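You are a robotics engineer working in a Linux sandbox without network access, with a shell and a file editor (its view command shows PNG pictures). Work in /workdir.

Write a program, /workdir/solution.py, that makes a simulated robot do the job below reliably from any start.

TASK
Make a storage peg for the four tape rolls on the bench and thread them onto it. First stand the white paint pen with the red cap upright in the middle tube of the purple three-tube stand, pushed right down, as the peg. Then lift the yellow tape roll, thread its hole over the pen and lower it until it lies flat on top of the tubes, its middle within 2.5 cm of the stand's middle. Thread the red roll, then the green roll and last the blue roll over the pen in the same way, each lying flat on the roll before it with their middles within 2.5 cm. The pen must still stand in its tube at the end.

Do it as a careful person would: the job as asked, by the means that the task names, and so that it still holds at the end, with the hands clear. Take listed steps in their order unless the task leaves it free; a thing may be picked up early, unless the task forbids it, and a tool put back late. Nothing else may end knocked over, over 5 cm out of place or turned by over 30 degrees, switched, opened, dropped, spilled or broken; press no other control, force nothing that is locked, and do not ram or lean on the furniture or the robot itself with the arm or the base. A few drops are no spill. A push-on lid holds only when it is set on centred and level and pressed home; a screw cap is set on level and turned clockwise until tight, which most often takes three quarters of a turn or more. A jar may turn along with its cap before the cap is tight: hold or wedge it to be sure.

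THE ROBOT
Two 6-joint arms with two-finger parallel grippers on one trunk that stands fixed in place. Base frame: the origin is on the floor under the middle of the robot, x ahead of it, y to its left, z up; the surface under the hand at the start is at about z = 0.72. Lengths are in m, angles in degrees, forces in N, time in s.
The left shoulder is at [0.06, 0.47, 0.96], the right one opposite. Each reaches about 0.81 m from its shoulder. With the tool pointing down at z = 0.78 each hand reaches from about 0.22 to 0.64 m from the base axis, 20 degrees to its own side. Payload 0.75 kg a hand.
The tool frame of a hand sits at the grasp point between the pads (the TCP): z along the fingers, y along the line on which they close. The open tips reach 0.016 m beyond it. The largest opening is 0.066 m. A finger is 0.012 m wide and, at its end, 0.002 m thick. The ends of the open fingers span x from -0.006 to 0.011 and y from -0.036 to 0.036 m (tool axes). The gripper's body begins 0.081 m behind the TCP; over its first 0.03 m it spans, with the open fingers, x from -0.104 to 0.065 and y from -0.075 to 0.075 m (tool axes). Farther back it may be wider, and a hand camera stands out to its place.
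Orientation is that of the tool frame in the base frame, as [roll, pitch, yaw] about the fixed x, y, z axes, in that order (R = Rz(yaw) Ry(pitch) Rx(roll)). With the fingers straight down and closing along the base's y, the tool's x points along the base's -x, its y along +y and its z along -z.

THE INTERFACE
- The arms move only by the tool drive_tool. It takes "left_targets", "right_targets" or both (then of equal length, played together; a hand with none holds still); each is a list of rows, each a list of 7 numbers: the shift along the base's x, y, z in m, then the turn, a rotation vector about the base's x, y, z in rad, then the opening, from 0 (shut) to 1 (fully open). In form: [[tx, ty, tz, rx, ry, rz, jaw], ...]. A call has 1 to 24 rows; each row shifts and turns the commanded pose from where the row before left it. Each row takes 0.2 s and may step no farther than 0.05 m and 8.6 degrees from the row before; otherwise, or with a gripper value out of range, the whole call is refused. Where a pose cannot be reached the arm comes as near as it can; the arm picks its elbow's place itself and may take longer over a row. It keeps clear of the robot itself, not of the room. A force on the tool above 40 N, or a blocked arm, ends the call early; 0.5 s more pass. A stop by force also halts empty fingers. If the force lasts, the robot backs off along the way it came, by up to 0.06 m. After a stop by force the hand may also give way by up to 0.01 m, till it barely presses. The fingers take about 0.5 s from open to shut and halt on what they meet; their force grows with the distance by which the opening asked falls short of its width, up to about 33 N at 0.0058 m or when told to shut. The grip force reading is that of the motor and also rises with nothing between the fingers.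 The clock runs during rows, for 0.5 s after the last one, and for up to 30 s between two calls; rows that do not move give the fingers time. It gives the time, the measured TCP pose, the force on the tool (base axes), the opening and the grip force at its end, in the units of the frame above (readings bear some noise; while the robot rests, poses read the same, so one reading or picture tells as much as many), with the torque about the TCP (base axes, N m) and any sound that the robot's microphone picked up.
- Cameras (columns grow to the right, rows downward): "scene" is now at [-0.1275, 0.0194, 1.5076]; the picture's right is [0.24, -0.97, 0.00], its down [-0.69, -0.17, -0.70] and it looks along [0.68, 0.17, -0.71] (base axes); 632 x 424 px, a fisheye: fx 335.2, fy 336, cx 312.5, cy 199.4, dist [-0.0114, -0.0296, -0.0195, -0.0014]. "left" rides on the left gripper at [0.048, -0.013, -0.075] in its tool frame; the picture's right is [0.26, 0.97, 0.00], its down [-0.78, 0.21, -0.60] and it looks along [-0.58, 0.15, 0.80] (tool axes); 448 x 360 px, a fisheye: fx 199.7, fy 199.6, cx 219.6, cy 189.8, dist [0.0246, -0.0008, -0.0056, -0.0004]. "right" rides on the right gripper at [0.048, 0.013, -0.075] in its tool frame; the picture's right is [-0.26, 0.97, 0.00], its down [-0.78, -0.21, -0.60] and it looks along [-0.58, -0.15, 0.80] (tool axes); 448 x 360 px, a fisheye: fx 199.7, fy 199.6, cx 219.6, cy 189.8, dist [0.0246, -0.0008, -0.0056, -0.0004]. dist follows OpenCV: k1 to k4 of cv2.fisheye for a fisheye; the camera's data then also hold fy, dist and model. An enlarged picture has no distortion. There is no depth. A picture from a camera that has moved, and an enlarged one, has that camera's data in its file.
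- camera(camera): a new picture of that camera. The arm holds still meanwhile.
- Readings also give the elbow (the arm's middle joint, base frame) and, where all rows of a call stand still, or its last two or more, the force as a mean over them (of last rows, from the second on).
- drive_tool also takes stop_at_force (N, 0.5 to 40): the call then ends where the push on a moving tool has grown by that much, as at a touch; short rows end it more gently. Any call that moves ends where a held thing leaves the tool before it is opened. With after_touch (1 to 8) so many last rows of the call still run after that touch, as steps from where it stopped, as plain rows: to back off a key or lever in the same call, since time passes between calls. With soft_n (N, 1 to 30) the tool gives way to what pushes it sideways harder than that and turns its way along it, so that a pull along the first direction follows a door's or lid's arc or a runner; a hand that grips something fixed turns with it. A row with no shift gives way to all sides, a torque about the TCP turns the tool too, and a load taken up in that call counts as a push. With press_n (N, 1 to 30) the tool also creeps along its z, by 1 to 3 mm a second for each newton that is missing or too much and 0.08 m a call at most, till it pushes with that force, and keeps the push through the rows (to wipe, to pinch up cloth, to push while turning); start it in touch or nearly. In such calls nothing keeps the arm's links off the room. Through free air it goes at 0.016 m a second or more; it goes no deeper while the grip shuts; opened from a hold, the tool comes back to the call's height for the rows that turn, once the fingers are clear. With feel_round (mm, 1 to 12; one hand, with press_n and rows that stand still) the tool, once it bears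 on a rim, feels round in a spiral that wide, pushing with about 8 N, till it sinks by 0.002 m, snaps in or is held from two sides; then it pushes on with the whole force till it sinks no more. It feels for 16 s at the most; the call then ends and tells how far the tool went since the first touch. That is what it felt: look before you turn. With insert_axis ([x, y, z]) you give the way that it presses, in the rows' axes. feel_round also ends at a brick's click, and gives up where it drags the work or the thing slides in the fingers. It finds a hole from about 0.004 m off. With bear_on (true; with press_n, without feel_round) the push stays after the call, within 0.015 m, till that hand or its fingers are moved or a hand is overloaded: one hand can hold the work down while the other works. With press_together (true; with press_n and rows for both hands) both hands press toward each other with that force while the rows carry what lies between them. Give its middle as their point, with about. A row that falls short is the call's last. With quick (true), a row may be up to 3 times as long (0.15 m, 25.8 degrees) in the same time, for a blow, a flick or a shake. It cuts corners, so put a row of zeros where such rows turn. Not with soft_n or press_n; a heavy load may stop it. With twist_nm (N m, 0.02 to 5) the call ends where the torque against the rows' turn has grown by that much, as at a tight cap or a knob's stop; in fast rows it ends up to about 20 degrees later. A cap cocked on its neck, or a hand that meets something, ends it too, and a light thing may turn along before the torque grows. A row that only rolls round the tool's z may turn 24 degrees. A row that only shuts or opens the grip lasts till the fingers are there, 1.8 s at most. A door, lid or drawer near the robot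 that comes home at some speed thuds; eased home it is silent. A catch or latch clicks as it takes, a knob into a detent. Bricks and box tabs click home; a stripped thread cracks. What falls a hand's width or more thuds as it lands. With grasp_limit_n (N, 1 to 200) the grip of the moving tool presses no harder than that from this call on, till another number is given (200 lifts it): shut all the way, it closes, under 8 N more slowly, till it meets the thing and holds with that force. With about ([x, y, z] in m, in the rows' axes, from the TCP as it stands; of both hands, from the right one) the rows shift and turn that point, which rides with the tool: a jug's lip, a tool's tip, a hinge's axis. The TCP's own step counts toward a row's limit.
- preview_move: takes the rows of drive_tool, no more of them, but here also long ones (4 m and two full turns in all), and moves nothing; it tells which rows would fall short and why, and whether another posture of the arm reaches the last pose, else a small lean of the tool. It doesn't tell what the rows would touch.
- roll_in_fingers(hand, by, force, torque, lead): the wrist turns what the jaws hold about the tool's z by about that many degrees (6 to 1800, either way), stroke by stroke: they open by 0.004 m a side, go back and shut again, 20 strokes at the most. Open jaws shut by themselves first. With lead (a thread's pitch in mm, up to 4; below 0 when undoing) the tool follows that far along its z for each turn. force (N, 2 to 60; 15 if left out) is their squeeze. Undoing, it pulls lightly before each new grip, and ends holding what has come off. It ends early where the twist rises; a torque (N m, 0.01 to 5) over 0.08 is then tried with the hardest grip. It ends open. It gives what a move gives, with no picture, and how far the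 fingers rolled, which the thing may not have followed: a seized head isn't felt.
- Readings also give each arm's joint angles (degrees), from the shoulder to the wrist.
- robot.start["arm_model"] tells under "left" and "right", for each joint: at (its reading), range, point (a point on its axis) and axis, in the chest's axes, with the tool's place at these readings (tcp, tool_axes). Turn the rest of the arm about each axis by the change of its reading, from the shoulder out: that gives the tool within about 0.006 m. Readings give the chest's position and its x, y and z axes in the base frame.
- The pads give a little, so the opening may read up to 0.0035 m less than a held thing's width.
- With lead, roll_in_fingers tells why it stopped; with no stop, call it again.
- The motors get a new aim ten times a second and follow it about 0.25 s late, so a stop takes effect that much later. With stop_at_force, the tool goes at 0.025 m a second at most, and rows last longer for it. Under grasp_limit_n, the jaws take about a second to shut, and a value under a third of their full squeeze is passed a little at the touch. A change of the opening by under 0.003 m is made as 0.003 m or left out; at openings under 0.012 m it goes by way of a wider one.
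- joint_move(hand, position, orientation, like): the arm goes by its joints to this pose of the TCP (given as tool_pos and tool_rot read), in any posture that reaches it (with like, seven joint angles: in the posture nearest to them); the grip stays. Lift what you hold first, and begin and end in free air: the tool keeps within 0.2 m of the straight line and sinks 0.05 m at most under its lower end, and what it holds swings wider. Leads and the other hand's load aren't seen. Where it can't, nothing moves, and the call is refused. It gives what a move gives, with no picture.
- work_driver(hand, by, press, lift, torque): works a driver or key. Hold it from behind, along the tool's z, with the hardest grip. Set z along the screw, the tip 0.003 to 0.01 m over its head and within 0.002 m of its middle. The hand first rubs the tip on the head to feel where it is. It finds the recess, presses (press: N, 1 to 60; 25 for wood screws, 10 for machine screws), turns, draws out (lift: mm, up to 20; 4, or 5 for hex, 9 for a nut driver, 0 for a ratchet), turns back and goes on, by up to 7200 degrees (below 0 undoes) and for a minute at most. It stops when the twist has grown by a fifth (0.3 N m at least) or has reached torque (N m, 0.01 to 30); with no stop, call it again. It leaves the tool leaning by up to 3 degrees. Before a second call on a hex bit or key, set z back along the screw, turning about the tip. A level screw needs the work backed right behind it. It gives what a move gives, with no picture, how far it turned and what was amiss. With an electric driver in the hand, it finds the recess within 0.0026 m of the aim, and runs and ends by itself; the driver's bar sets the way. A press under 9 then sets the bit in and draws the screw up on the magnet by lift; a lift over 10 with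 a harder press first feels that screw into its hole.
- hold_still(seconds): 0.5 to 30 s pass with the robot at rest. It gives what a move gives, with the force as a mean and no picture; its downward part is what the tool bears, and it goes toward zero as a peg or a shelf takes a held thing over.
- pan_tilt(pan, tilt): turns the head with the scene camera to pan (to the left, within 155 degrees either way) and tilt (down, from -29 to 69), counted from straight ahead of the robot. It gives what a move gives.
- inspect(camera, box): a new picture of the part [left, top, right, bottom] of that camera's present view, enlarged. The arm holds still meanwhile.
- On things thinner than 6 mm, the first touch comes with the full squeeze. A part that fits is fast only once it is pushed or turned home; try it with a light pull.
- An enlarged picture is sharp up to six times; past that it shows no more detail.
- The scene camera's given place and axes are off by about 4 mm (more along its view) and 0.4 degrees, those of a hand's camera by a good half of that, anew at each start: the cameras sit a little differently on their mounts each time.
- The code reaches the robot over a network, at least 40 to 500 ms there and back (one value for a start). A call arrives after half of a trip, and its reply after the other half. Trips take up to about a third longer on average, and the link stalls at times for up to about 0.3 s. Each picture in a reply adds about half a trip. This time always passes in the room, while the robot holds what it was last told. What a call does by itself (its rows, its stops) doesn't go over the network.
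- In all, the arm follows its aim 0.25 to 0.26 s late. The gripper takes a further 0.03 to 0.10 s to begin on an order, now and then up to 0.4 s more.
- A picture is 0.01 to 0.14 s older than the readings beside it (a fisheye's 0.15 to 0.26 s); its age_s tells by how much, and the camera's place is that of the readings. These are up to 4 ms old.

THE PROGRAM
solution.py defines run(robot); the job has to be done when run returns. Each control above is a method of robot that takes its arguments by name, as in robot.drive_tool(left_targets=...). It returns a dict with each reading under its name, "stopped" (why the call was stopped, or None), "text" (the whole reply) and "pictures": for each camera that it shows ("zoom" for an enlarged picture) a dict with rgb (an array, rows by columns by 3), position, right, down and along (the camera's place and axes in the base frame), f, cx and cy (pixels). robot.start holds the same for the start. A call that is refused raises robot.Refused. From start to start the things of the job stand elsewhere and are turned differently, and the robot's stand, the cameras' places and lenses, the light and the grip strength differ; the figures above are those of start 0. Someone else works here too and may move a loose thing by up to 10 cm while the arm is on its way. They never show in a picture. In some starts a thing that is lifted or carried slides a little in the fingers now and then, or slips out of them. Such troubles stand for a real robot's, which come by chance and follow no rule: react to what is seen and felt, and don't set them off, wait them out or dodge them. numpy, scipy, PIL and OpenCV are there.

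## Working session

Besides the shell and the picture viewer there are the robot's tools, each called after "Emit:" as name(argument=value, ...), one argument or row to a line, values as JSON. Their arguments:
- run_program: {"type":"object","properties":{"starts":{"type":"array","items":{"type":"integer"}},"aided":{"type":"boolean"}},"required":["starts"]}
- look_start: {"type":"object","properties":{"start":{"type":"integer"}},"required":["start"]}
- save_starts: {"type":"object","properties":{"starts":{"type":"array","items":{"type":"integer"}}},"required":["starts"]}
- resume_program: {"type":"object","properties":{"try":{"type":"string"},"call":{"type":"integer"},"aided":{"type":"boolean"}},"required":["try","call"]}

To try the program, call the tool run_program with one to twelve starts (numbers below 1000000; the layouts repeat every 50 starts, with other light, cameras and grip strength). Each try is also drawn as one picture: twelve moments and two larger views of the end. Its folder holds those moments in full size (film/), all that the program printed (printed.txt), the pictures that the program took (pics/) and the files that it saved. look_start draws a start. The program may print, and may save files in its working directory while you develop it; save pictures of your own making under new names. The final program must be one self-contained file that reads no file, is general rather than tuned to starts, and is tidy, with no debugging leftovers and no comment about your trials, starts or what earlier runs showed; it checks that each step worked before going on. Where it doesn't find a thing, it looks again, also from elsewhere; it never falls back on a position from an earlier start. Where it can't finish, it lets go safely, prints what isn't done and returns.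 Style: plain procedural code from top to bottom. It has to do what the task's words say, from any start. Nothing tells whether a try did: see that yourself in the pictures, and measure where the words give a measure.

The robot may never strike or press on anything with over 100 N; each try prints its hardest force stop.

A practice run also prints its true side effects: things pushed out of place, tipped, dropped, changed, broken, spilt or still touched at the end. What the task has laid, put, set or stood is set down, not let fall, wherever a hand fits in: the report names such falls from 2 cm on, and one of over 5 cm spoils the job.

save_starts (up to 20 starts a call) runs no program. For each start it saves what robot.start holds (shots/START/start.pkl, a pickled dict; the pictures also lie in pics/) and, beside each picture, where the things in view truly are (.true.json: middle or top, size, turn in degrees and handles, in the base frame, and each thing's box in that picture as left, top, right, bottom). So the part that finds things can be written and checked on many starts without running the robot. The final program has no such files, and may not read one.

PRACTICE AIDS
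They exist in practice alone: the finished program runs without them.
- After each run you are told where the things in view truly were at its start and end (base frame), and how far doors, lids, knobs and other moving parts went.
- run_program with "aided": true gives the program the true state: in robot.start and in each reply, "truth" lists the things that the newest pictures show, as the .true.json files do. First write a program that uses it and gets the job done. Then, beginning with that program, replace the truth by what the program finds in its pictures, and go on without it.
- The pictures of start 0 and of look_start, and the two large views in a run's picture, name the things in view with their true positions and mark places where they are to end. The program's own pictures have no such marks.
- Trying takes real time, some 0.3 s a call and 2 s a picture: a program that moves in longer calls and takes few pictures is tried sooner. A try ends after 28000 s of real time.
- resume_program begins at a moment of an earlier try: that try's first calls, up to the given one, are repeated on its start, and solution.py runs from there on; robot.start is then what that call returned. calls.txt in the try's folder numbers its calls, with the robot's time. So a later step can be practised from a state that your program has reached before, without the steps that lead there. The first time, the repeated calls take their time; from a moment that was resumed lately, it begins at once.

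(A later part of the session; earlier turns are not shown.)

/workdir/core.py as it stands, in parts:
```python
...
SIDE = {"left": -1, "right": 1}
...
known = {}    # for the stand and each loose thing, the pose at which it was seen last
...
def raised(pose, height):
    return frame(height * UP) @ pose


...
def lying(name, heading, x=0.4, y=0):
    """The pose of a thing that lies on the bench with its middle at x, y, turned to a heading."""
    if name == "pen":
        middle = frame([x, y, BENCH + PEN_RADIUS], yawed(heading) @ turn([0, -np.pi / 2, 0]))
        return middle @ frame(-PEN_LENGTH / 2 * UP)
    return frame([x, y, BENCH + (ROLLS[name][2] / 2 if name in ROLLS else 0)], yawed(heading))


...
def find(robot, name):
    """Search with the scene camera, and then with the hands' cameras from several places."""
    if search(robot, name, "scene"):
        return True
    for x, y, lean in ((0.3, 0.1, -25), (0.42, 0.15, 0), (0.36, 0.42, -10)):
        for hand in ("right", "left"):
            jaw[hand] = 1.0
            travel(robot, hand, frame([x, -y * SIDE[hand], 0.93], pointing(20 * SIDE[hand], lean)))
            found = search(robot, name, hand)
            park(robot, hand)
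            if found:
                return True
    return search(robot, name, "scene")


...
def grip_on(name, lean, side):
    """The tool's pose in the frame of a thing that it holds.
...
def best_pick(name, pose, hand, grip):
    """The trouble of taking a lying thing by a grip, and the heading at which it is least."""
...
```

Emit:
run_program(
  starts=[106,116,126,129,138,166],
  aided=true,
)

```text
start 106: the program ran to its end; ended at 34 s after 25 calls; force stops 0; side effects: none; picture: runs/041_start106/film.png
truly, at the start (base frame, m): paint pen middle [0.259, -0.02, 0.728], turned -90.0 degrees; paint pen stand middle well top [0.4, -0.068, 0.728], turned 90.0 degrees; tape roll middle [0.279, 0.142, 0.73], turned 64.0 degrees; assembly bench top [0.61, -0.05, 0.72], turned 0.0 degrees; tape roll middle [0.268, -0.139, 0.73], turned -83.0 degrees; tape roll middle [0.454, 0.323, 0.73], turned -180.0 degrees; masking tape middle [0.401, -0.204, 0.726], turned 0.0 degrees; printed mount middle [0.51, 0.115, 0.729], turned -88.0 degrees; paint pot cap middle [0.575, 0.225, 0.772], turned -92.0 degrees; paint pot middle [0.575, 0.225, 0.747], turned -92.0 degrees; printed mount middle [0.57, 0.12, 0.729], turned -95.0 degrees; paint pot cap middle [0.625, 0.195, 0.772], turned -88.0 degrees; paint pot cap middle [0.63, 0.25, 0.772], turned -95.0 degrees; paint pen stand middle [0.4, -0.068, 0.744], turned 90.0 degrees; paint pot middle [0.625, 0.195, 0.747], turned -88.0 degrees; insert press power switch middle [0.62, 0.072, 0.752], turned to -0.0 degrees (shut 0.0, open 24.0)
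truly, at the end (base frame, m): paint pen middle [0.259, -0.02, 0.728], turned -90.0 degrees; paint pen stand middle well top [0.4, -0.068, 0.728], turned 90.0 degrees; tape roll middle [0.279, 0.142, 0.73], turned 64.0 degrees; assembly bench top [0.61, -0.05, 0.72], turned 0.0 degrees; tape roll middle [0.268, -0.139, 0.73], turned -83.0 degrees; tape roll middle [0.454, 0.323, 0.73], turned -180.0 degrees; masking tape middle [0.401, -0.204, 0.726], turned 0.0 degrees; game turret middle [0.44, 0.6, 0.748], turned -95.0 degrees; game turret middle [0.38, 0.66, 0.748], turned -88.0 degrees; printed vase middle [0.552, 0.48, 0.765], turned 0.0 degrees; leather key tag middle [0.53, -0.48, 0.722], turned -88.0 degrees; badge front middle [0.512, -0.385, 0.723], turned -88.0 degrees; printed vase middle [0.551, 0.371, 0.765], turned 20.0 degrees; toy rocket middle [0.53, 0.62, 0.757], turned -95.0 degrees; leather key tag middle [0.58, -0.475, 0.722], turned -95.0 degrees; badge back middle [0.512, -0.3, 0.723], turned -88.0 degrees
truly, parts that move: insert press power switch turns from 0 (shut) to 24 (open) degrees: -0 at the start, -0 to -0 on the way, -0 at the end
r 0.35,0.1,-15: [260.0, -24.0, 725.0][-1.0, 0.0, -0.0]
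r 0.33,0.25,-20: [266.0, -29.0, 724.0][-1.0, 0.1, -0.0]
r 0.33,0.05,-20: [256.0, -25.0, 724.0][-1.0, 0.0, -0.0]
l 0.35,0.1,-15: [257.0, -5.0, 727.0][-1.0, 0.0, -0.1]
l 0.33,0.25,-20: [249.0, 1.0, 722.0][-1.0, 0.0, -0.0]
l 0.33,0.05,-20: [258.0, -9.0, 727.0][-1.0, 0.0, -0.0]

start 116: the program ran to its end; ended at 33 s after 25 calls; force stops 0; side effects: none; picture: runs/041_start116/film.png
truly, at the start (base frame, m): paint pen middle [0.259, 0.03, 0.728], turned -90.0 degrees; paint pen stand middle well top [0.409, -0.039, 0.728], turned 90.0 degrees; tape roll middle [0.303, 0.244, 0.73], turned -91.0 degrees; assembly bench top [0.61, 0.0, 0.72], turned 0.0 degrees; tape roll middle [0.3, -0.15, 0.73], turned 0.0 degrees; tape roll middle [0.35, 0.369, 0.73], turned -148.0 degrees; masking tape middle [0.418, -0.207, 0.726], turned -91.0 degrees; paint pot cap middle [0.575, 0.275, 0.772], turned -92.0 degrees; paint pot middle [0.575, 0.275, 0.747], turned -92.0 degrees; paint pot cap middle [0.625, 0.245, 0.772], turned -88.0 degrees; paint pot cap middle [0.63, 0.3, 0.772], turned -95.0 degrees; printed vase middle [0.551, 0.421, 0.765], turned 20.0 degrees; printed mount middle [0.51, 0.165, 0.729], turned -88.0 degrees; paint pot middle [0.625, 0.245, 0.747], turned -88.0 degrees; paint pot middle [0.63, 0.3, 0.747], turned -95.0 degrees; printed mount middle [0.57, 0.17, 0.729], turned -95.0 degrees
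truly, at the end (base frame, m): paint pen middle [0.259, 0.03, 0.728], turned -90.0 degrees; paint pen stand middle well top [0.409, -0.039, 0.728], turned 90.0 degrees; tape roll middle [0.303, 0.244, 0.73], turned -91.0 degrees; assembly bench top [0.61, 0.0, 0.72], turned 0.0 degrees; tape roll middle [0.3, -0.15, 0.73], turned 0.0 degrees; tape roll middle [0.35, 0.369, 0.73], turned -148.0 degrees; masking tape middle [0.418, -0.207, 0.726], turned -91.0 degrees; game turret middle [0.44, 0.65, 0.748], turned -95.0 degrees; printed vase middle [0.552, 0.53, 0.765], turned 0.0 degrees; printed vase middle [0.551, 0.421, 0.765], turned 20.0 degrees; leather key tag middle [0.53, -0.43, 0.722], turned -88.0 degrees; game turret middle [0.38, 0.71, 0.748], turned -88.0 degrees; badge front middle [0.512, -0.335, 0.723], turned -88.0 degrees; test cube middle [0.53, -0.62, 0.73], turned -88.0 degrees; sponge middle [0.34, -0.73, 0.736]; paint pen middle [0.44, -0.711, 0.728], turned 0.0 degrees
truly, parts that move: insert press power switch turns from 0 (shut) to 24 (open) degrees: -0 at the start, -0 to -0 on the way, -0 at the end
r 0.35,0.1,-15: [255.0, 12.0, 724.0][-1.0, -0.0, -0.0]
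r 0.33,0.25,-20: [245.0, 8.0, 722.0][-1.0, -0.0, -0.0]
r 0.33,0.05,-20: [258.0, 15.0, 723.0][-1.0, -0.0, -0.0]
l 0.35,0.1,-15: [253.0, 38.0, 734.0][-1.0, 0.0, 0.0]
l 0.33,0.25,-20: [249.0, 37.0, 734.0][-1.0, 0.0, 0.0]
l 0.33,0.05,-20: [253.0, 38.0, 729.0][-1.0, 0.0, 0.1]

start 126: the program ran to its end; ended at 40 s after 25 calls; force stops 0; side effects: none; picture: runs/041_start126/film.png
truly, at the start (base frame, m): paint pen middle [0.259, -0.02, 0.728], turned -90.0 degrees; paint pen stand middle well top [0.393, -0.066, 0.728], turned 90.0 degrees; tape roll middle [0.286, 0.255, 0.73], turned -62.0 degrees; assembly bench top [0.61, -0.05, 0.72], turned 0.0 degrees; tape roll middle [0.3, -0.2, 0.73], turned 0.0 degrees; tape roll middle [0.444, 0.32, 0.73], turned 165.0 degrees; masking tape middle [0.41, -0.21, 0.726], turned -178.0 degrees; paint pen stand middle [0.393, -0.066, 0.744], turned 90.0 degrees; ball bearing middle [0.505, -0.185, 0.723], turned -92.0 degrees; idler wheel middle [0.512, -0.1, 0.729], turned -88.0 degrees; ball bearing middle [0.545, -0.2, 0.723], turned -88.0 degrees; badge back middle [0.512, -0.3, 0.723], turned -88.0 degrees; ball bearing middle [0.58, -0.18, 0.723], turned -95.0 degrees; idler wheel middle [0.58, -0.08, 0.729], turned -95.0 degrees; badge back middle [0.58, -0.29, 0.723], turned -95.0 degrees; paint pen cap middle [0.205, -0.02, 0.728], turned -90.0 degrees
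truly, at the end (base frame, m): paint pen middle [0.259, -0.02, 0.728], turned -90.0 degrees; paint pen stand middle well top [0.393, -0.066, 0.728], turned 90.0 degrees; tape roll middle [0.286, 0.255, 0.73], turned -62.0 degrees; assembly bench top [0.61, -0.05, 0.72], turned 0.0 degrees; tape roll middle [0.3, -0.2, 0.73], turned 0.0 degrees; tape roll middle [0.444, 0.32, 0.73], turned 165.0 degrees; masking tape middle [0.41, -0.21, 0.726], turned -178.0 degrees; game turret middle [0.44, 0.6, 0.748], turned -95.0 degrees; game turret middle [0.38, 0.66, 0.748], turned -88.0 degrees; printed vase middle [0.552, 0.48, 0.765], turned 0.0 degrees; leather key tag middle [0.53, -0.48, 0.722], turned -88.0 degrees; printed vase middle [0.551, 0.371, 0.765], turned 20.0 degrees; badge front middle [0.512, -0.385, 0.723], turned -88.0 degrees; toy rocket middle [0.53, 0.62, 0.757], turned -95.0 degrees; leather key tag middle [0.58, -0.475, 0.722], turned -95.0 degrees; badge back middle [0.512, -0.3, 0.723], turned -88.0 degrees
r 0.35,0.1,-15: [247.0, -1.0, 734.0][-1.0, 0.0, 0.1]
r 0.33,0.25,-20: [261.0, -0.0, 742.0][-1.0, 0.1, 0.0]
r 0.33,0.05,-20: [244.0, -5.0, 734.0][-1.0, 0.0, 0.1]
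l 0.35,0.1,-15: [263.0, -27.0, 731.0][-1.0, -0.0, -0.1]
l 0.33,0.25,-20: [268.0, -22.0, 729.0][-1.0, -0.0, -0.0]
l 0.33,0.05,-20: [261.0, -28.0, 728.0][-1.0, -0.0, -0.0]

start 129: the program ran to its end; ended at 33 s after 26 calls; force stops 0; side effects: none; picture: runs/041_start129/film.png
truly, at the start (base frame, m): paint pen middle [0.259, 0.03, 0.728], turned -90.0 degrees; paint pen stand middle well top [0.379, 0.067, 0.728], turned 90.0 degrees; tape roll middle [0.27, 0.237, 0.73], turned 164.0 degrees; assembly bench top [0.61, 0.0, 0.72], turned 0.0 degrees; tape roll middle [0.255, -0.105, 0.73], turned 3.0 degrees; tape roll middle [0.396, 0.325, 0.73], turned 175.0 degrees; masking tape middle [0.356, -0.229, 0.726], turned 88.0 degrees; paint pot cap middle [0.575, 0.275, 0.772], turned -92.0 degrees; paint pot middle [0.575, 0.275, 0.747], turned -92.0 degrees; printed vase middle [0.551, 0.421, 0.765], turned 20.0 degrees; paint pot cap middle [0.63, 0.3, 0.772], turned -95.0 degrees; paint pot cap middle [0.625, 0.245, 0.772], turned -88.0 degrees; ball bearing middle [0.505, -0.135, 0.723], turned -92.0 degrees; printed mount middle [0.51, 0.165, 0.729], turned -88.0 degrees; paint pot middle [0.63, 0.3, 0.747], turned -95.0 degrees; paint pot middle [0.625, 0.245, 0.747], turned -88.0 degrees
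truly, at the end (base frame, m): paint pen middle [0.259, 0.03, 0.728], turned -90.0 degrees; paint pen stand middle well top [0.379, 0.067, 0.728], turned 90.0 degrees; tape roll middle [0.27, 0.237, 0.73], turned 164.0 degrees; assembly bench top [0.61, 0.0, 0.72], turned 0.0 degrees; tape roll middle [0.255, -0.105, 0.73], turned 3.0 degrees; tape roll middle [0.396, 0.325, 0.73], turned 175.0 degrees; masking tape middle [0.356, -0.229, 0.726], turned 88.0 degrees; game turret middle [0.44, 0.65, 0.748], turned -95.0 degrees; printed vase middle [0.552, 0.53, 0.765], turned 0.0 degrees; printed vase middle [0.551, 0.421, 0.765], turned 20.0 degrees; leather key tag middle [0.53, -0.43, 0.722], turned -88.0 degrees; game turret middle [0.38, 0.71, 0.748], turned -88.0 degrees; sponge middle [0.34, -0.73, 0.736]; badge front middle [0.512, -0.335, 0.723], turned -88.0 degrees; test cube middle [0.53, -0.62, 0.73], turned -88.0 degrees; paint pen middle [0.44, -0.711, 0.728], turned 0.0 degrees
truly, parts that move: insert press power switch turns from 0 (shut) to 24 (open) degrees: -0 at the start, -0 to -0 on the way, -0 at the end
r 0.35,0.1,-15: [248.0, 36.0, 737.0][-1.0, 0.1, 0.0]
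r 0.33,0.25,-20: [260.0, 37.0, 739.0][-1.0, 0.1, 0.1]
r 0.33,0.05,-20: [244.0, 33.0, 736.0][-1.0, 0.0, 0.0]
l 0.35,0.1,-15: [250.0, 29.0, 736.0][-1.0, 0.0, 0.0]
l 0.33,0.25,-20: [248.0, 27.0, 737.0][-1.0, -0.0, 0.0]
l 0.33,0.05,-20: [249.0, 29.0, 732.0][-1.0, 0.0, 0.0]

start 138: the program ran to its end; ended at 30 s after 26 calls; force stops 0; side effects: none; picture: runs/041_start138/film.png
truly, at the start (base frame, m): paint pen middle [0.259, -0.02, 0.728], turned -90.0 degrees; paint pen stand middle well top [0.373, 0.014, 0.728], turned 90.0 degrees; tape roll middle [0.296, 0.189, 0.73], turned -68.0 degrees; assembly bench top [0.61, -0.05, 0.72], turned 0.0 degrees; tape roll middle [0.333, -0.192, 0.73], turned 179.0 degrees; tape roll middle [0.417, 0.34, 0.73], turned -127.0 degrees; masking tape middle [0.358, -0.309, 0.726], turned -175.0 degrees; paint pot cap middle [0.575, 0.225, 0.772], turned -92.0 degrees; printed mount middle [0.51, 0.115, 0.729], turned -88.0 degrees; paint pen stand middle [0.373, 0.014, 0.744], turned 90.0 degrees; paint pot middle [0.575, 0.225, 0.747], turned -92.0 degrees; brass insert middle [0.505, 0.045, 0.726], turned -92.0 degrees; ball bearing middle [0.505, -0.185, 0.723], turned -92.0 degrees; printed mount middle [0.57, 0.12, 0.729], turned -95.0 degrees; paint pot cap middle [0.625, 0.195, 0.772], turned -88.0 degrees; idler wheel middle [0.512, -0.1, 0.729], turned -88.0 degrees
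truly, at the end (base frame, m): paint pen middle [0.259, -0.02, 0.728], turned -90.0 degrees; paint pen stand middle well top [0.373, 0.014, 0.728], turned 90.0 degrees; tape roll middle [0.296, 0.189, 0.73], turned -68.0 degrees; assembly bench top [0.61, -0.05, 0.72], turned 0.0 degrees; tape roll middle [0.333, -0.192, 0.73], turned 179.0 degrees; tape roll middle [0.417, 0.34, 0.73], turned -127.0 degrees; masking tape middle [0.358, -0.309, 0.726], turned -175.0 degrees; game turret middle [0.44, 0.6, 0.748], turned -95.0 degrees; game turret middle [0.38, 0.66, 0.748], turned -88.0 degrees; printed vase middle [0.552, 0.48, 0.765], turned 0.0 degrees; leather key tag middle [0.53, -0.48, 0.722], turned -88.0 degrees; printed vase middle [0.551, 0.371, 0.765], turned 20.0 degrees; badge front middle [0.512, -0.385, 0.723], turned -88.0 degrees; toy rocket middle [0.53, 0.62, 0.757], turned -95.0 degrees; leather key tag middle [0.58, -0.475, 0.722], turned -95.0 degrees; badge back middle [0.512, -0.3, 0.723], turned -88.0 degrees
truly, parts that move: insert press power switch turns from 0 (shut) to 24 (open) degrees: -0 at the start, -0 to -0 on the way, -0 at the end
r 0.35,0.1,-15: [258.0, -35.0, 719.0][-1.0, -0.0, -0.0]
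r 0.33,0.25,-20: [249.0, -39.0, 719.0][-1.0, -0.0, -0.0]
r 0.33,0.05,-20: [259.0, -33.0, 720.0][-1.0, -0.0, -0.0]
l 0.35,0.1,-15: [259.0, -11.0, 728.0][-1.0, -0.0, -0.1]
l 0.33,0.25,-20: [260.0, -8.0, 722.0][-1.0, -0.1, -0.0]
l 0.33,0.05,-20: [257.0, -12.0, 727.0][-1.0, -0.0, -0.0]

start 166: the program ran to its end; ended at 29 s after 25 calls; force stops 0; side effects: none; picture: runs/041_start166/film.png
truly, at the start (base frame, m): paint pen middle [0.259, 0.03, 0.728], turned -90.0 degrees; paint pen stand middle well top [0.409, -0.039, 0.728], turned 90.0 degrees; tape roll middle [0.303, 0.244, 0.73], turned -91.0 degrees; assembly bench top [0.61, 0.0, 0.72], turned 0.0 degrees; tape roll middle [0.3, -0.15, 0.73], turned 0.0 degrees; tape roll middle [0.35, 0.369, 0.73], turned -148.0 degrees; masking tape middle [0.418, -0.207, 0.726], turned -91.0 degrees; paint pen stand middle [0.409, -0.039, 0.744], turned 90.0 degrees; ball bearing middle [0.505, -0.135, 0.723], turned -92.0 degrees; paint pen cap middle [0.205, 0.03, 0.728], turned -90.0 degrees; paint pot cap middle [0.575, 0.275, 0.772], turned -92.0 degrees; printed mount middle [0.51, 0.165, 0.729], turned -88.0 degrees; idler wheel middle [0.512, -0.05, 0.729], turned -88.0 degrees; badge back middle [0.512, -0.25, 0.723], turned -88.0 degrees; ball bearing middle [0.545, -0.15, 0.723], turned -88.0 degrees; paint pot middle [0.575, 0.275, 0.747], turned -92.0 degrees
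truly, at the end (base frame, m): paint pen middle [0.259, 0.03, 0.728], turned -90.0 degrees; paint pen stand middle well top [0.409, -0.039, 0.728], turned 90.0 degrees; tape roll middle [0.303, 0.244, 0.73], turned -91.0 degrees; assembly bench top [0.61, 0.0, 0.72], turned 0.0 degrees; tape roll middle [0.3, -0.15, 0.73], turned 0.0 degrees; tape roll middle [0.35, 0.369, 0.73], turned -148.0 degrees; masking tape middle [0.418, -0.207, 0.726], turned -91.0 degrees; game turret middle [0.44, 0.65, 0.748], turned -95.0 degrees; printed vase middle [0.552, 0.53, 0.765], turned 0.0 degrees; printed vase middle [0.551, 0.421, 0.765], turned 20.0 degrees; game turret middle [0.38, 0.71, 0.748], turned -88.0 degrees; leather key tag middle [0.53, -0.43, 0.722], turned -88.0 degrees; badge front middle [0.512, -0.335, 0.723], turned -88.0 degrees; test cube middle [0.53, -0.62, 0.73], turned -88.0 degrees; sponge middle [0.34, -0.73, 0.736]; paint pen middle [0.44, -0.711, 0.728], turned 0.0 degrees
truly, parts that move: insert press power switch turns from 0 (shut) to 24 (open) degrees: -0 at the start, -0 to -0 on the way, -0 at the end
r 0.35,0.1,-15: [257.0, 12.0, 721.0][-1.0, -0.0, -0.0]
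r 0.33,0.25,-20: [248.0, 6.0, 722.0][-1.0, 0.0, -0.0]
r 0.33,0.05,-20: [260.0, 14.0, 723.0][-1.0, -0.0, -0.0]
l 0.35,0.1,-15: [251.0, 37.0, 733.0][-1.0, 0.0, 0.0]
l 0.33,0.25,-20: [246.0, 37.0, 732.0][-1.0, 0.0, 0.0]
l 0.33,0.05,-20: [252.0, 36.0, 732.0][-1.0, 0.0, 0.0]
```

```bash
cd /workdir && python - <<'EOF'
import re
s=open('core.py').read()
s=s.replace("for x, y, lean in ((0.3, 0.1, -25), (0.42, 0.15, 0), (0.36, 0.42, -10)):","for x, y, lean in ((0.35, 0.1, -15), (0.33, 0.25, -20), (0.42, 0.15, 0), (0.36, 0.42, -10)):")
open('core.py','w').write(s)
EOF
awk 'length>100' core.py; python - <<'EOF'
from core import *
known['stand']=lying('stand',0,0.40,-0.06)
known['red']=lying('red',0,0.268,-0.139); known['yellow']=lying('yellow',0,0.279,0.142)
for y in (-0.04,0.0,0.04):
  for x in (0.26,0.25,0.24,0.23,0.22,0.21):
    for dz in (0,):
        known['pen']=raised(lying('pen',0,x,y),dz)
        picks = [(round(best_pick('pen', known['pen'], hand, grip_on('pen', lean, side))[0],1),hand[0],lean,side) for hand in SIDE for lean in (-15, 20) for side in (1, -1)]
        print(y,x,dz,known['pen'][:3,2].round(1),sorted(picks)[:3])
EOF
```

```text
-0.04 0.26 0 [-1.  0.  0.] [(np.float64(4.4), 'r', -15, -1), (np.float64(10.2), 'r', -15, 1), (np.float64(11.5), 'l', -15, -1)]
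-0.04 0.25 0 [-1.  0.  0.] [(np.float64(4.3), 'r', -15, -1), (np.float64(9.0), 'l', -15, -1), (np.float64(10.4), 'r', -15, 1)]
-0.04 0.24 0 [-1.  0.  0.] [(np.float64(5.0), 'r', -15, -1), (np.float64(7.9), 'l', -15, -1), (np.float64(11.8), 'r', -15, 1)]
-0.04 0.23 0 [-1.  0.  0.] [(np.float64(5.0), 'r', -15, -1), (np.float64(6.8), 'l', -15, -1), (np.float64(129.6), 'r', -15, 1)]
-0.04 0.22 0 [-1.  0.  0.] [(np.float64(6.5), 'r', -15, -1), (np.float64(7.9), 'l', -15, -1), (np.float64(133.8), 'r', -15, 1)]
-0.04 0.21 0 [-1.  0.  0.] [(np.float64(126.2), 'r', -15, -1), (np.float64(127.4), 'l', -15, -1), (np.float64(139.8), 'r', -15, 1)]
0.0 0.26 0 [-1.  0.  0.] [(np.float64(4.9), 'l', -15, -1), (np.float64(4.9), 'r', -15, -1), (np.float64(10.8), 'l', -15, 1)]
0.0 0.25 0 [-1.  0.  0.] [(np.float64(4.8), 'l', -15, -1), (np.float64(4.8), 'r', -15, -1), (np.float64(10.8), 'l', -15, 1)]
0.0 0.24 0 [-1.  0.  0.] [(np.float64(5.4), 'l', -15, -1), (np.float64(5.4), 'r', -15, -1), (np.float64(12.2), 'l', -15, 1)]
0.0 0.23 0 [-1.  0.  0.] [(np.float64(5.3), 'l', -15, -1), (np.float64(5.3), 'r', -15, -1), (np.float64(129.9), 'l', -15, 1)]
0.0 0.22 0 [-1.  0.  0.] [(np.float64(6.8), 'l', -15, -1), (np.float64(6.8), 'r', -15, -1), (np.float64(134.1), 'l', -15, 1)]
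0.0 0.21 0 [-1.  0.  0.] [(np.float64(126.5), 'l', -15, -1), (np.float64(126.5), 'r', -15, -1), (np.float64(140.1), 'l', -15, 1)]
0.04 0.26 0 [-1.  0.  0.] [(np.float64(4.4), 'l', -15, -1), (np.float64(10.2), 'l', -15, 1), (np.float64(11.5), 'r', -15, -1)]
0.04 0.25 0 [-1.  0.  0.] [(np.float64(4.3), 'l', -15, -1), (np.float64(9.0), 'r', -15, -1), (np.float64(10.4), 'l', -15, 1)]
0.04 0.24 0 [-1.  0.  0.] [(np.float64(5.0), 'l', -15, -1), (np.float64(7.9), 'r', -15, -1), (np.float64(11.8), 'l', -15, 1)]
0.04 0.23 0 [-1.  0.  0.] [(np.float64(5.0), 'l', -15, -1), (np.float64(6.8), 'r', -15, -1), (np.float64(129.6), 'l', -15, 1)]
0.04 0.22 0 [-1.  0.  0.] [(np.float64(6.5), 'l', -15, -1), (np.float64(7.9), 'r', -15, -1), (np.float64(133.8), 'l', -15, 1)]
0.04 0.21 0 [-1.  0.  0.] [(np.float64(126.2), 'l', -15, -1), (np.float64(127.4), 'r', -15, -1), (np.float64(139.8), 'l', -15, 1)]
```

```bash
cd /workdir && cp core.py core_v10.py && cat core.py dbg.py > solution.py
```

```text
(no output)
```

Emit:
run_program(
  starts=[126,127,128,129,130,132,133,135,137,138,106,166],
  aided=true,
)

```text
start 126: the program ran to its end; ended at 402 s after 239 calls; force stops 0; side effects: none; picture: runs/042_start126/film.png
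truly, at the start (base frame, m): paint pen middle [0.259, -0.02, 0.728], turned -90.0 degrees; paint pen stand middle well top [0.393, -0.066, 0.728], turned 90.0 degrees; tape roll middle [0.286, 0.255, 0.73], turned -62.0 degrees; assembly bench top [0.61, -0.05, 0.72], turned 0.0 degrees; tape roll middle [0.3, -0.2, 0.73], turned 0.0 degrees; tape roll middle [0.444, 0.32, 0.73], turned 165.0 degrees; masking tape middle [0.41, -0.21, 0.726], turned -178.0 degrees; paint pen stand middle [0.393, -0.066, 0.744], turned 90.0 degrees; ball bearing middle [0.505, -0.185, 0.723], turned -92.0 degrees; idler wheel middle [0.512, -0.1, 0.729], turned -88.0 degrees; ball bearing middle [0.545, -0.2, 0.723], turned -88.0 degrees; badge back middle [0.512, -0.3, 0.723], turned -88.0 degrees; ball bearing middle [0.58, -0.18, 0.723], turned -95.0 degrees; idler wheel middle [0.58, -0.08, 0.729], turned -95.0 degrees; badge back middle [0.58, -0.29, 0.723], turned -95.0 degrees; paint pen cap middle [0.205, -0.02, 0.728], turned -90.0 degrees
truly, at the end (base frame, m): paint pen middle [0.391, -0.065, 0.789], turned 6.0 degrees; paint pen stand middle well top [0.393, -0.066, 0.728], turned 90.0 degrees; tape roll middle [0.399, -0.064, 0.778], turned -54.0 degrees; assembly bench top [0.61, -0.05, 0.72], turned 0.0 degrees; tape roll middle [0.395, -0.068, 0.798], turned -6.0 degrees; tape roll middle [0.396, -0.067, 0.818], turned 142.0 degrees; masking tape middle [0.389, -0.064, 0.834], turned -163.0 degrees; game turret middle [0.44, 0.6, 0.748], turned -95.0 degrees; game turret middle [0.38, 0.66, 0.748], turned -88.0 degrees; printed vase middle [0.552, 0.48, 0.765], turned 0.0 degrees; leather key tag middle [0.53, -0.48, 0.722], turned -88.0 degrees; printed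 vase middle [0.551, 0.371, 0.765], turned 20.0 degrees; badge front middle [0.512, -0.385, 0.723], turned -88.0 degrees; brass eyelet middle [0.525, -0.545, 0.722], turned -95.0 degrees; toy rocket middle [0.53, 0.62, 0.757], turned -95.0 degrees; leather key tag middle [0.58, -0.475, 0.722], turned -95.0 degrees
truly, parts that move: insert press power switch turns from 0 (shut) to 24 (open) degrees: -0 at the start, -0 to -0 on the way, -0 at the end; bench scale power switch turns from 0 (shut) to 24 (open) degrees: -0 at the start, -0 to -0 on the way, -0 at the end
F[-1.2, 0.4, -10.2] w0.0165
<bring True
   #236 t397.0 r n12 p[0.3331, -0.4761, 0.9919] q[-4, -21, 0, 125, 3, 66, -21] F[12.0, 0.5, 2.0] w0.0165
>check ['blue', 'left'] call 236
 [237] locate stand sup 0.98 [393.1 -67.  723.4] ax[-0.5  0.1 57.3] d[ 0.  0.  0. -0. -0. -0.]
 [238] locate stand sup 0.98 [398.3 -63.1 721.6] ax[-0.3 -0.1 57.3] d[ 0.1 -0.2  0.2 -0.1 -0.  -0. ]
   #239 t401.7 l n11 p[0.3308, 0.4803, 0.9857] q[-5, -21, 0, 126, 4, 66, -22] F[13.1, 0.0, 1.1] w0.0661
MEASURE [237, 238] blue sup 0.87 off [-2.7  1.6 -0.5] ax [ 0.6 -0.1] dguess [-2.7  1.6 -0.5] tilt 0 ERR [ 1.3 -0.4 -0.5]
MEASURE [237, 238] cap sup 0.91 off [-0.7  0.8 -0.6] ax [-0.9  0.2] dguess [ 1.2  0.  -0.6] TRUE [-2.  1. 61.] tilt 0 ERR [-0.5  0.2 53.4]
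<check [np.True_, True]
<put_in_place None
The pen stands in the middle tube with the four rolls round it.
............................................................................................................................................................................................................................................................................................................
............................................................................................................................................................................................................................................................................................................
............................................................................................................................................................................................................................................................................................................
............................................................................................................................................................................................................................................................................................................
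............................................................................................................................................................................................................................................................................................................
EVENTS ['pen', 'yellow', 'red', 'green', 'blue'] ['rej-pen#9', 'rej-pen#10', 'rej-pen#11', 'lay_down(left)#36', 'shift_over(pen)#36'] real 906 cpu 15

start 127: the program ran to its end; ended at 370 s after 223 calls; force stops 0; side effects: none; picture: runs/042_start127/film.png
truly, at the start (base frame, m): paint pen middle [0.309, 0.08, 0.728], turned -90.0 degrees; paint pen stand middle well top [0.462, 0.075, 0.728], turned 90.0 degrees; tape roll middle [0.32, 0.28, 0.73], turned -22.0 degrees; assembly bench top [0.66, 0.05, 0.72], turned 0.0 degrees; tape roll middle [0.35, -0.1, 0.73], turned 0.0 degrees; tape roll middle [0.495, 0.441, 0.73], turned 174.0 degrees; masking tape middle [0.47, -0.154, 0.726], turned -87.0 degrees; paint pot cap middle [0.625, 0.325, 0.772], turned -92.0 degrees; printed vase middle [0.601, 0.471, 0.765], turned 20.0 degrees; paint pot middle [0.625, 0.325, 0.747], turned -92.0 degrees; printed mount middle [0.56, 0.215, 0.729], turned -88.0 degrees; paint pen cap middle [0.255, 0.08, 0.728], turned -90.0 degrees; paint pen stand middle [0.462, 0.075, 0.744], turned 90.0 degrees; paint pot cap middle [0.68, 0.35, 0.772], turned -95.0 degrees; paint pot cap middle [0.675, 0.295, 0.772], turned -88.0 degrees; ball bearing middle [0.555, -0.085, 0.723], turned -92.0 degrees
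truly, at the end (base frame, m): paint pen middle [0.464, 0.071, 0.789], turned 10.0 degrees; paint pen stand middle well top [0.463, 0.074, 0.728], turned 90.0 degrees; tape roll middle [0.47, 0.076, 0.778], turned 11.0 degrees; assembly bench top [0.66, 0.05, 0.72], turned 0.0 degrees; tape roll middle [0.467, 0.074, 0.798], turned -54.0 degrees; tape roll middle [0.465, 0.074, 0.818], turned 148.0 degrees; masking tape middle [0.466, 0.073, 0.834], turned -24.0 degrees; sponge middle [0.39, -0.68, 0.736]; printed vase middle [0.601, 0.471, 0.765], turned 20.0 degrees; brass eyelet middle [0.55, -0.465, 0.722], turned -88.0 degrees; paint pen middle [0.49, -0.661, 0.728], turned 0.0 degrees; game turret middle [0.49, 0.7, 0.748], turned -95.0 degrees; printed vase middle [0.602, 0.58, 0.765], turned 0.0 degrees; brass eyelet middle [0.575, -0.445, 0.722], turned -95.0 degrees; test cube middle [0.58, -0.57, 0.73], turned -88.0 degrees; game turret middle [0.43, 0.76, 0.748], turned -88.0 degrees
truly, parts that move: insert press power switch turns from 0 (shut) to 24 (open) degrees: -0 at the start, -0 to -0 on the way, -0 at the end; bench scale tare button slides from 0 (shut) to 3 (open) mm: -0 at the start, -0 to -0 on the way, -0 at the end
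45, 0, 62, 25, 34, -36] F[15.1, 15.9, -6.0] w0.0169
<bring True
   #220 t364.7 r n16 p[0.3346, -0.4806, 1.0011] q[-4, -22, 0, 124, 3, 67, -20] F[14.2, 0.3, 1.9] w0.0169
>check ['blue', 'left'] call 220
 [221] locate stand sup 0.98 [458.1  67.9 724.9] ax[-0.5  0.  57.3] d[-0.4 -0.1  0.5 -0.  -0.  -0. ]
 [222] locate stand sup 0.97 [465.8  74.8 714.8] ax[-3.5 -2.2 57.2] d[ 0.4  0.1 -0.4  0.   0.   0.1]
   #223 t369.4 l n12 p[0.3302, 0.4795, 0.9806] q[-4, -20, 0, 127, 4, 65, -22] F[14.6, 0.2, 1.5] w0.0656
MEASURE [221, 222] blue sup 0.97 off [ 2.8 -1.   0.4] ax [0.2 0.3] dguess [ 2.8 -1.   0.4] tilt 0 ERR [-0.2  0.   0.4]
MEASURE [221, 222] cap sup 0.98 off [ 1.3 -2.9 -0.2] ax [-1.   0.2] dguess [1.4 0.1 0.5] TRUE [ 1. -3. 61.] tilt 0 ERR [-1.8  0.5 53.8]
<check [np.True_, True]
<put_in_place None
The pen stands in the middle tube with the four rolls round it.
............................................................................................................................................................................................................................................................................................................
............................................................................................................................................................................................................................................................................................................
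............................................................................................................................................................................................................................................................................................................
............................................................................................................................................................................................................................................................................................................
............................................................................................................................................................................................................................................................................................................
EVENTS ['pen', 'yellow', 'red', 'green', 'blue'] ['pick_up(yellow)#56', 'rej-blue#184', 'pick_up(blue)#184'] real 871 cpu 13

start 128: the program ran to its end; ended at 295 s after 203 calls; force stops 0; side effects: none; picture: runs/042_start128/film.png
truly, at the start (base frame, m): paint pen middle [0.309, 0.03, 0.728], turned -90.0 degrees; paint pen stand middle well top [0.422, 0.078, 0.728], turned 90.0 degrees; tape roll middle [0.351, 0.334, 0.73], turned -162.0 degrees; assembly bench top [0.66, 0.0, 0.72], turned 0.0 degrees; tape roll middle [0.323, -0.071, 0.73], turned 0.0 degrees; tape roll middle [0.484, 0.376, 0.73], turned 101.0 degrees; masking tape middle [0.45, -0.2, 0.726], turned 0.0 degrees; paint pen cap middle [0.255, 0.03, 0.728], turned -90.0 degrees; paint pen stand middle [0.422, 0.078, 0.744], turned 90.0 degrees; idler wheel middle [0.562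, -0.05, 0.729], turned -88.0 degrees; paint pot cap middle [0.625, 0.275, 0.772], turned -92.0 degrees; ball bearing middle [0.555, -0.135, 0.723], turned -92.0 degrees; printed mount middle [0.56, 0.165, 0.729], turned -88.0 degrees; brass insert middle [0.555, 0.095, 0.726], turned -92.0 degrees; paint pot middle [0.625, 0.275, 0.747], turned -92.0 degrees; printed vase middle [0.601, 0.421, 0.765], turned 20.0 degrees
truly, at the end (base frame, m): paint pen middle [0.422, 0.077, 0.789], turned 20.0 degrees; paint pen stand middle well top [0.422, 0.078, 0.728], turned 90.0 degrees; tape roll middle [0.426, 0.08, 0.778], turned -163.0 degrees; assembly bench top [0.66, 0.0, 0.72], turned 0.0 degrees; tape roll middle [0.425, 0.079, 0.798], turned -50.0 degrees; tape roll middle [0.423, 0.078, 0.818], turned 89.0 degrees; masking tape middle [0.421, 0.078, 0.834], turned 95.0 degrees; game turret middle [0.49, 0.65, 0.748], turned -95.0 degrees; game turret middle [0.43, 0.71, 0.748], turned -88.0 degrees; printed vase middle [0.602, 0.53, 0.765], turned 0.0 degrees; printed vase middle [0.601, 0.421, 0.765], turned 20.0 degrees; sponge middle [0.39, -0.73, 0.736]; leather key tag middle [0.58, -0.43, 0.722], turned -88.0 degrees; paint pen middle [0.49, -0.711, 0.728], turned 0.0 degrees; badge front middle [0.562, -0.335, 0.723], turned -88.0 degrees; test cube middle [0.58, -0.62, 0.73], turned -88.0 degrees
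truly, parts that move: insert press power switch turns from 0 (shut) to 24 (open) degrees: -0 at the start, -0 to -0 on the way, -0 at the end; bench scale tare button slides from 0 (shut) to 3 (open) mm: -0 at the start, -0 to -0 on the way, -0 at the end
.0168
   #199 t286.7 r n8 p[0.4669, 0.0507, 0.9017] q[47, 42, 0, 66, 34, 33, -45] F[9.3, 10.6, -5.9] w0.0168
<bring True
   #200 t290.4 r n15 p[0.3341, -0.476, 1.0002] q[-4, -22, 0, 124, 4, 67, -20] F[12.5, 0.1, 3.1] w0.0168
>check ['blue', 'left'] call 200
 [201] locate stand sup 0.96 [423.6  84.5 717. ] ax[-0.8 -0.2 57.3] d[ 0.1  0.  -0.2  0.  -0.   0.1]
 [202] locate stand sup 0.94 [422.5  69.7 723.3] ax[ 2.3  1.9 57.2] d[ 0.2  0.2  0.3 -0.   0.  -0. ]
   #203 t294.4 l n12 p[0.3278, 0.478, 0.9796] q[-4, -21, 0, 127, 4, 65, -22] F[10.9, -0.7, 0.6] w0.066
MEASURE [201, 202] blue sup 0.93 off [-1.   0.1  0.4] ax [ 0.5 -0.1] dguess [-1.   0.1  0.4] tilt 0 ERR [0.  0.1 0.4]
MEASURE [201, 202] cap sup 0.99 off [ 0.7 -0.5 -0.4] ax [-1.1 -0.6] dguess [ 1.2  0.2 -0.5] TRUE [ 0. -1. 61.] tilt 0 ERR [-1.5 -0.6 53.5]
<check [np.True_, True]
<put_in_place None
The pen stands in the middle tube with the four rolls round it.
............................................................................................................................................................................................................................................................................................................
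............................................................................................................................................................................................................................................................................................................
............................................................................................................................................................................................................................................................................................................
............................................................................................................................................................................................................................................................................................................
............................................................................................................................................................................................................................................................................................................
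EVENTS ['pen', 'yellow', 'red', 'green', 'blue'] [] real 806 cpu 12

start 129: the program ran to its end; ended at 332 s after 232 calls; force stops 0; side effects: none; picture: runs/042_start129/film.png
truly, at the start (base frame, m): paint pen middle [0.259, 0.03, 0.728], turned -90.0 degrees; paint pen stand middle well top [0.379, 0.067, 0.728], turned 90.0 degrees; tape roll middle [0.27, 0.237, 0.73], turned 164.0 degrees; assembly bench top [0.61, 0.0, 0.72], turned 0.0 degrees; tape roll middle [0.255, -0.105, 0.73], turned 3.0 degrees; tape roll middle [0.396, 0.325, 0.73], turned 175.0 degrees; masking tape middle [0.356, -0.229, 0.726], turned 88.0 degrees; paint pot cap middle [0.575, 0.275, 0.772], turned -92.0 degrees; paint pot middle [0.575, 0.275, 0.747], turned -92.0 degrees; printed vase middle [0.551, 0.421, 0.765], turned 20.0 degrees; paint pot cap middle [0.63, 0.3, 0.772], turned -95.0 degrees; paint pot cap middle [0.625, 0.245, 0.772], turned -88.0 degrees; ball bearing middle [0.505, -0.135, 0.723], turned -92.0 degrees; printed mount middle [0.51, 0.165, 0.729], turned -88.0 degrees; paint pot middle [0.63, 0.3, 0.747], turned -95.0 degrees; paint pot middle [0.625, 0.245, 0.747], turned -88.0 degrees
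truly, at the end (base frame, m): paint pen middle [0.38, 0.065, 0.789], turned 1.0 degrees; paint pen stand middle well top [0.379, 0.067, 0.728], turned 90.0 degrees; tape roll middle [0.385, 0.07, 0.778], turned -175.0 degrees; assembly bench top [0.61, 0.0, 0.72], turned 0.0 degrees; tape roll middle [0.385, 0.062, 0.798], turned 2.0 degrees; tape roll middle [0.384, 0.066, 0.818], turned 157.0 degrees; masking tape middle [0.378, 0.065, 0.834], turned 88.0 degrees; game turret middle [0.44, 0.65, 0.748], turned -95.0 degrees; printed vase middle [0.552, 0.53, 0.765], turned 0.0 degrees; printed vase middle [0.551, 0.421, 0.765], turned 20.0 degrees; game turret middle [0.38, 0.71, 0.748], turned -88.0 degrees; leather key tag middle [0.53, -0.43, 0.722], turned -88.0 degrees; badge front middle [0.512, -0.335, 0.723], turned -88.0 degrees; test cube middle [0.53, -0.62, 0.73], turned -88.0 degrees; sponge middle [0.34, -0.73, 0.736]; toy rocket middle [0.53, 0.67, 0.757], turned -95.0 degrees
truly, parts that move: bench scale tare button slides from 0 (shut) to 3 (open) mm: -0 at the start, -0 to -0 on the way, -0 at the end; insert press power switch turns from 0 (shut) to 24 (open) degrees: -0 at the start, -0 to -0 on the way, -0 at the end
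, 38, -61] F[8.2, 11.3, -6.5] w0.017
<bring True
   #229 t327.2 r n15 p[0.3321, -0.4742, 0.9951] q[-3, -22, 0, 125, 3, 66, -20] F[11.7, 0.1, 2.3] w0.017
>check ['blue', 'left'] call 229
 [230] locate stand sup 0.98 [374.5  69.4 717.8] ax[-0.3 -0.1 57.3] d[-0.1  0.   0.2 -0.  -0.   0. ]
 [231] locate stand sup 0.98 [376.9  65.6 724. ] ax[ 0.2  0.3 57.3] d[-0.1 -0.1  0.1 -0.  -0.  -0. ]
   #232 t331.4 l n13 p[0.3274, 0.4776, 0.9765] q[-4, -21, 0, 128, 4, 64, -21] F[12.4, 0.0, 0.6] w0.0659
MEASURE [230, 231] blue sup 0.94 off [-0.1 -1.9 -0.1] ax [ 0.8 -0. ] dguess [-0.1 -1.9 -0.1] tilt 0 ERR [ 0.9  0.1 -0.1]
MEASURE [230, 231] cap sup 1.00 off [ 1.7 -0.8 -0.6] ax [-0.5 -0.6] dguess [ 0.6  0.5 -1.1] TRUE [ 1. -2. 61.] tilt 0 ERR [-0.4  0.  53.4]
<check [np.True_, True]
<put_in_place None
The pen stands in the middle tube with the four rolls round it.
............................................................................................................................................................................................................................................................................................................
............................................................................................................................................................................................................................................................................................................
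............................................................................................................................................................................................................................................................................................................
............................................................................................................................................................................................................................................................................................................
............................................................................................................................................................................................................................................................................................................
EVENTS ['pen', 'yellow', 'red', 'green', 'blue'] ['rej-pen#9', 'rej-pen#10', 'lay_down(left)#35', 'shift_over(pen)#35'] real 845 cpu 14

start 130: the program ran to its end; ended at 252 s after 202 calls; force stops 0; side effects: none; picture: runs/042_start130/film.png
truly, at the start (base frame, m): paint pen middle [0.309, 0.08, 0.728], turned -90.0 degrees; paint pen stand middle well top [0.444, 0.064, 0.728], turned 90.0 degrees; tape roll middle [0.324, 0.277, 0.73], turned -54.0 degrees; assembly bench top [0.66, 0.05, 0.72], turned 0.0 degrees; tape roll middle [0.309, -0.101, 0.73], turned 179.0 degrees; tape roll middle [0.4, 0.412, 0.73], turned -83.0 degrees; masking tape middle [0.419, -0.255, 0.726], turned -3.0 degrees; paint pen stand middle [0.444, 0.064, 0.744], turned 90.0 degrees; paint pen cap middle [0.255, 0.08, 0.728], turned -90.0 degrees; printed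 mount middle [0.56, 0.215, 0.729], turned -88.0 degrees; ball bearing middle [0.555, -0.085, 0.723], turned -92.0 degrees; paint pot cap middle [0.625, 0.325, 0.772], turned -92.0 degrees; idler wheel middle [0.562, 0.0, 0.729], turned -88.0 degrees; printed mount middle [0.62, 0.22, 0.729], turned -95.0 degrees; paint pot middle [0.625, 0.325, 0.747], turned -92.0 degrees; ball bearing middle [0.595, -0.1, 0.723], turned -88.0 degrees
truly, at the end (base frame, m): paint pen middle [0.445, 0.064, 0.789], turned 9.0 degrees; paint pen stand middle well top [0.444, 0.064, 0.728], turned 90.0 degrees; tape roll middle [0.448, 0.065, 0.778], turned -48.0 degrees; assembly bench top [0.66, 0.05, 0.72], turned 0.0 degrees; tape roll middle [0.449, 0.06, 0.798], turned 165.0 degrees; tape roll middle [0.447, 0.065, 0.818], turned -91.0 degrees; masking tape middle [0.443, 0.065, 0.834], turned 2.0 degrees; sponge middle [0.39, -0.68, 0.736]; printed vase middle [0.601, 0.471, 0.765], turned 20.0 degrees; game turret middle [0.49, 0.7, 0.748], turned -95.0 degrees; paint pen middle [0.49, -0.661, 0.728], turned 0.0 degrees; printed vase middle [0.602, 0.58, 0.765], turned 0.0 degrees; test cube middle [0.58, -0.57, 0.73], turned -88.0 degrees; game turret middle [0.43, 0.76, 0.748], turned -88.0 degrees; leather key tag middle [0.58, -0.38, 0.722], turned -88.0 degrees; paint pot cap middle [0.625, 0.325, 0.772], turned -92.0 degrees
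truly, parts that move: insert press power switch turns from 0 (shut) to 24 (open) degrees: -0 at the start, -0 to -0 on the way, -0 at the end
175
   #198 t244.1 r n8 p[0.4745, 0.0429, 0.8947] q[46, 43, 0, 65, 30, 35, -43] F[15.3, 17.7, -5.6] w0.0175
<bring True
   #199 t248.1 r n16 p[0.334, -0.4797, 0.9995] q[-4, -22, 0, 124, 3, 67, -20] F[13.7, -0.1, 2.4] w0.0175
>check ['blue', 'left'] call 199
 [200] locate stand sup 0.99 [436.8  60.6 718.9] ax[-0.6  0.4 57.3] d[ 0.3  0.  -0.3 -0.  -0.   0. ]
 [201] locate stand sup 0.97 [436.6  63.1 716.4] ax[ 1.8  0.1 57.3] d[-0.3 -0.3  0.6 -0.1  0.1 -0. ]
   #202 t251.6 l n12 p[0.3292, 0.4797, 0.9802] q[-4, -21, 0, 127, 3, 65, -21] F[12.7, -0.7, 1.0] w0.0659
MEASURE [200, 201] blue sup 0.94 off [-1.1  1.5  0.2] ax [0.4 0.5] dguess [-1.1  1.5  0.2] tilt 0 ERR [-0.1  0.5  0.1]
MEASURE [200, 201] cap sup 1.00 off [ 1.   0.3 -0.3] ax [-0.6  0. ] dguess [0.5 0.3 0.3] TRUE [ 1.  0. 61.] tilt 0 ERR [-1.2  0.4 53.7]
<check [np.True_, True]
<put_in_place None
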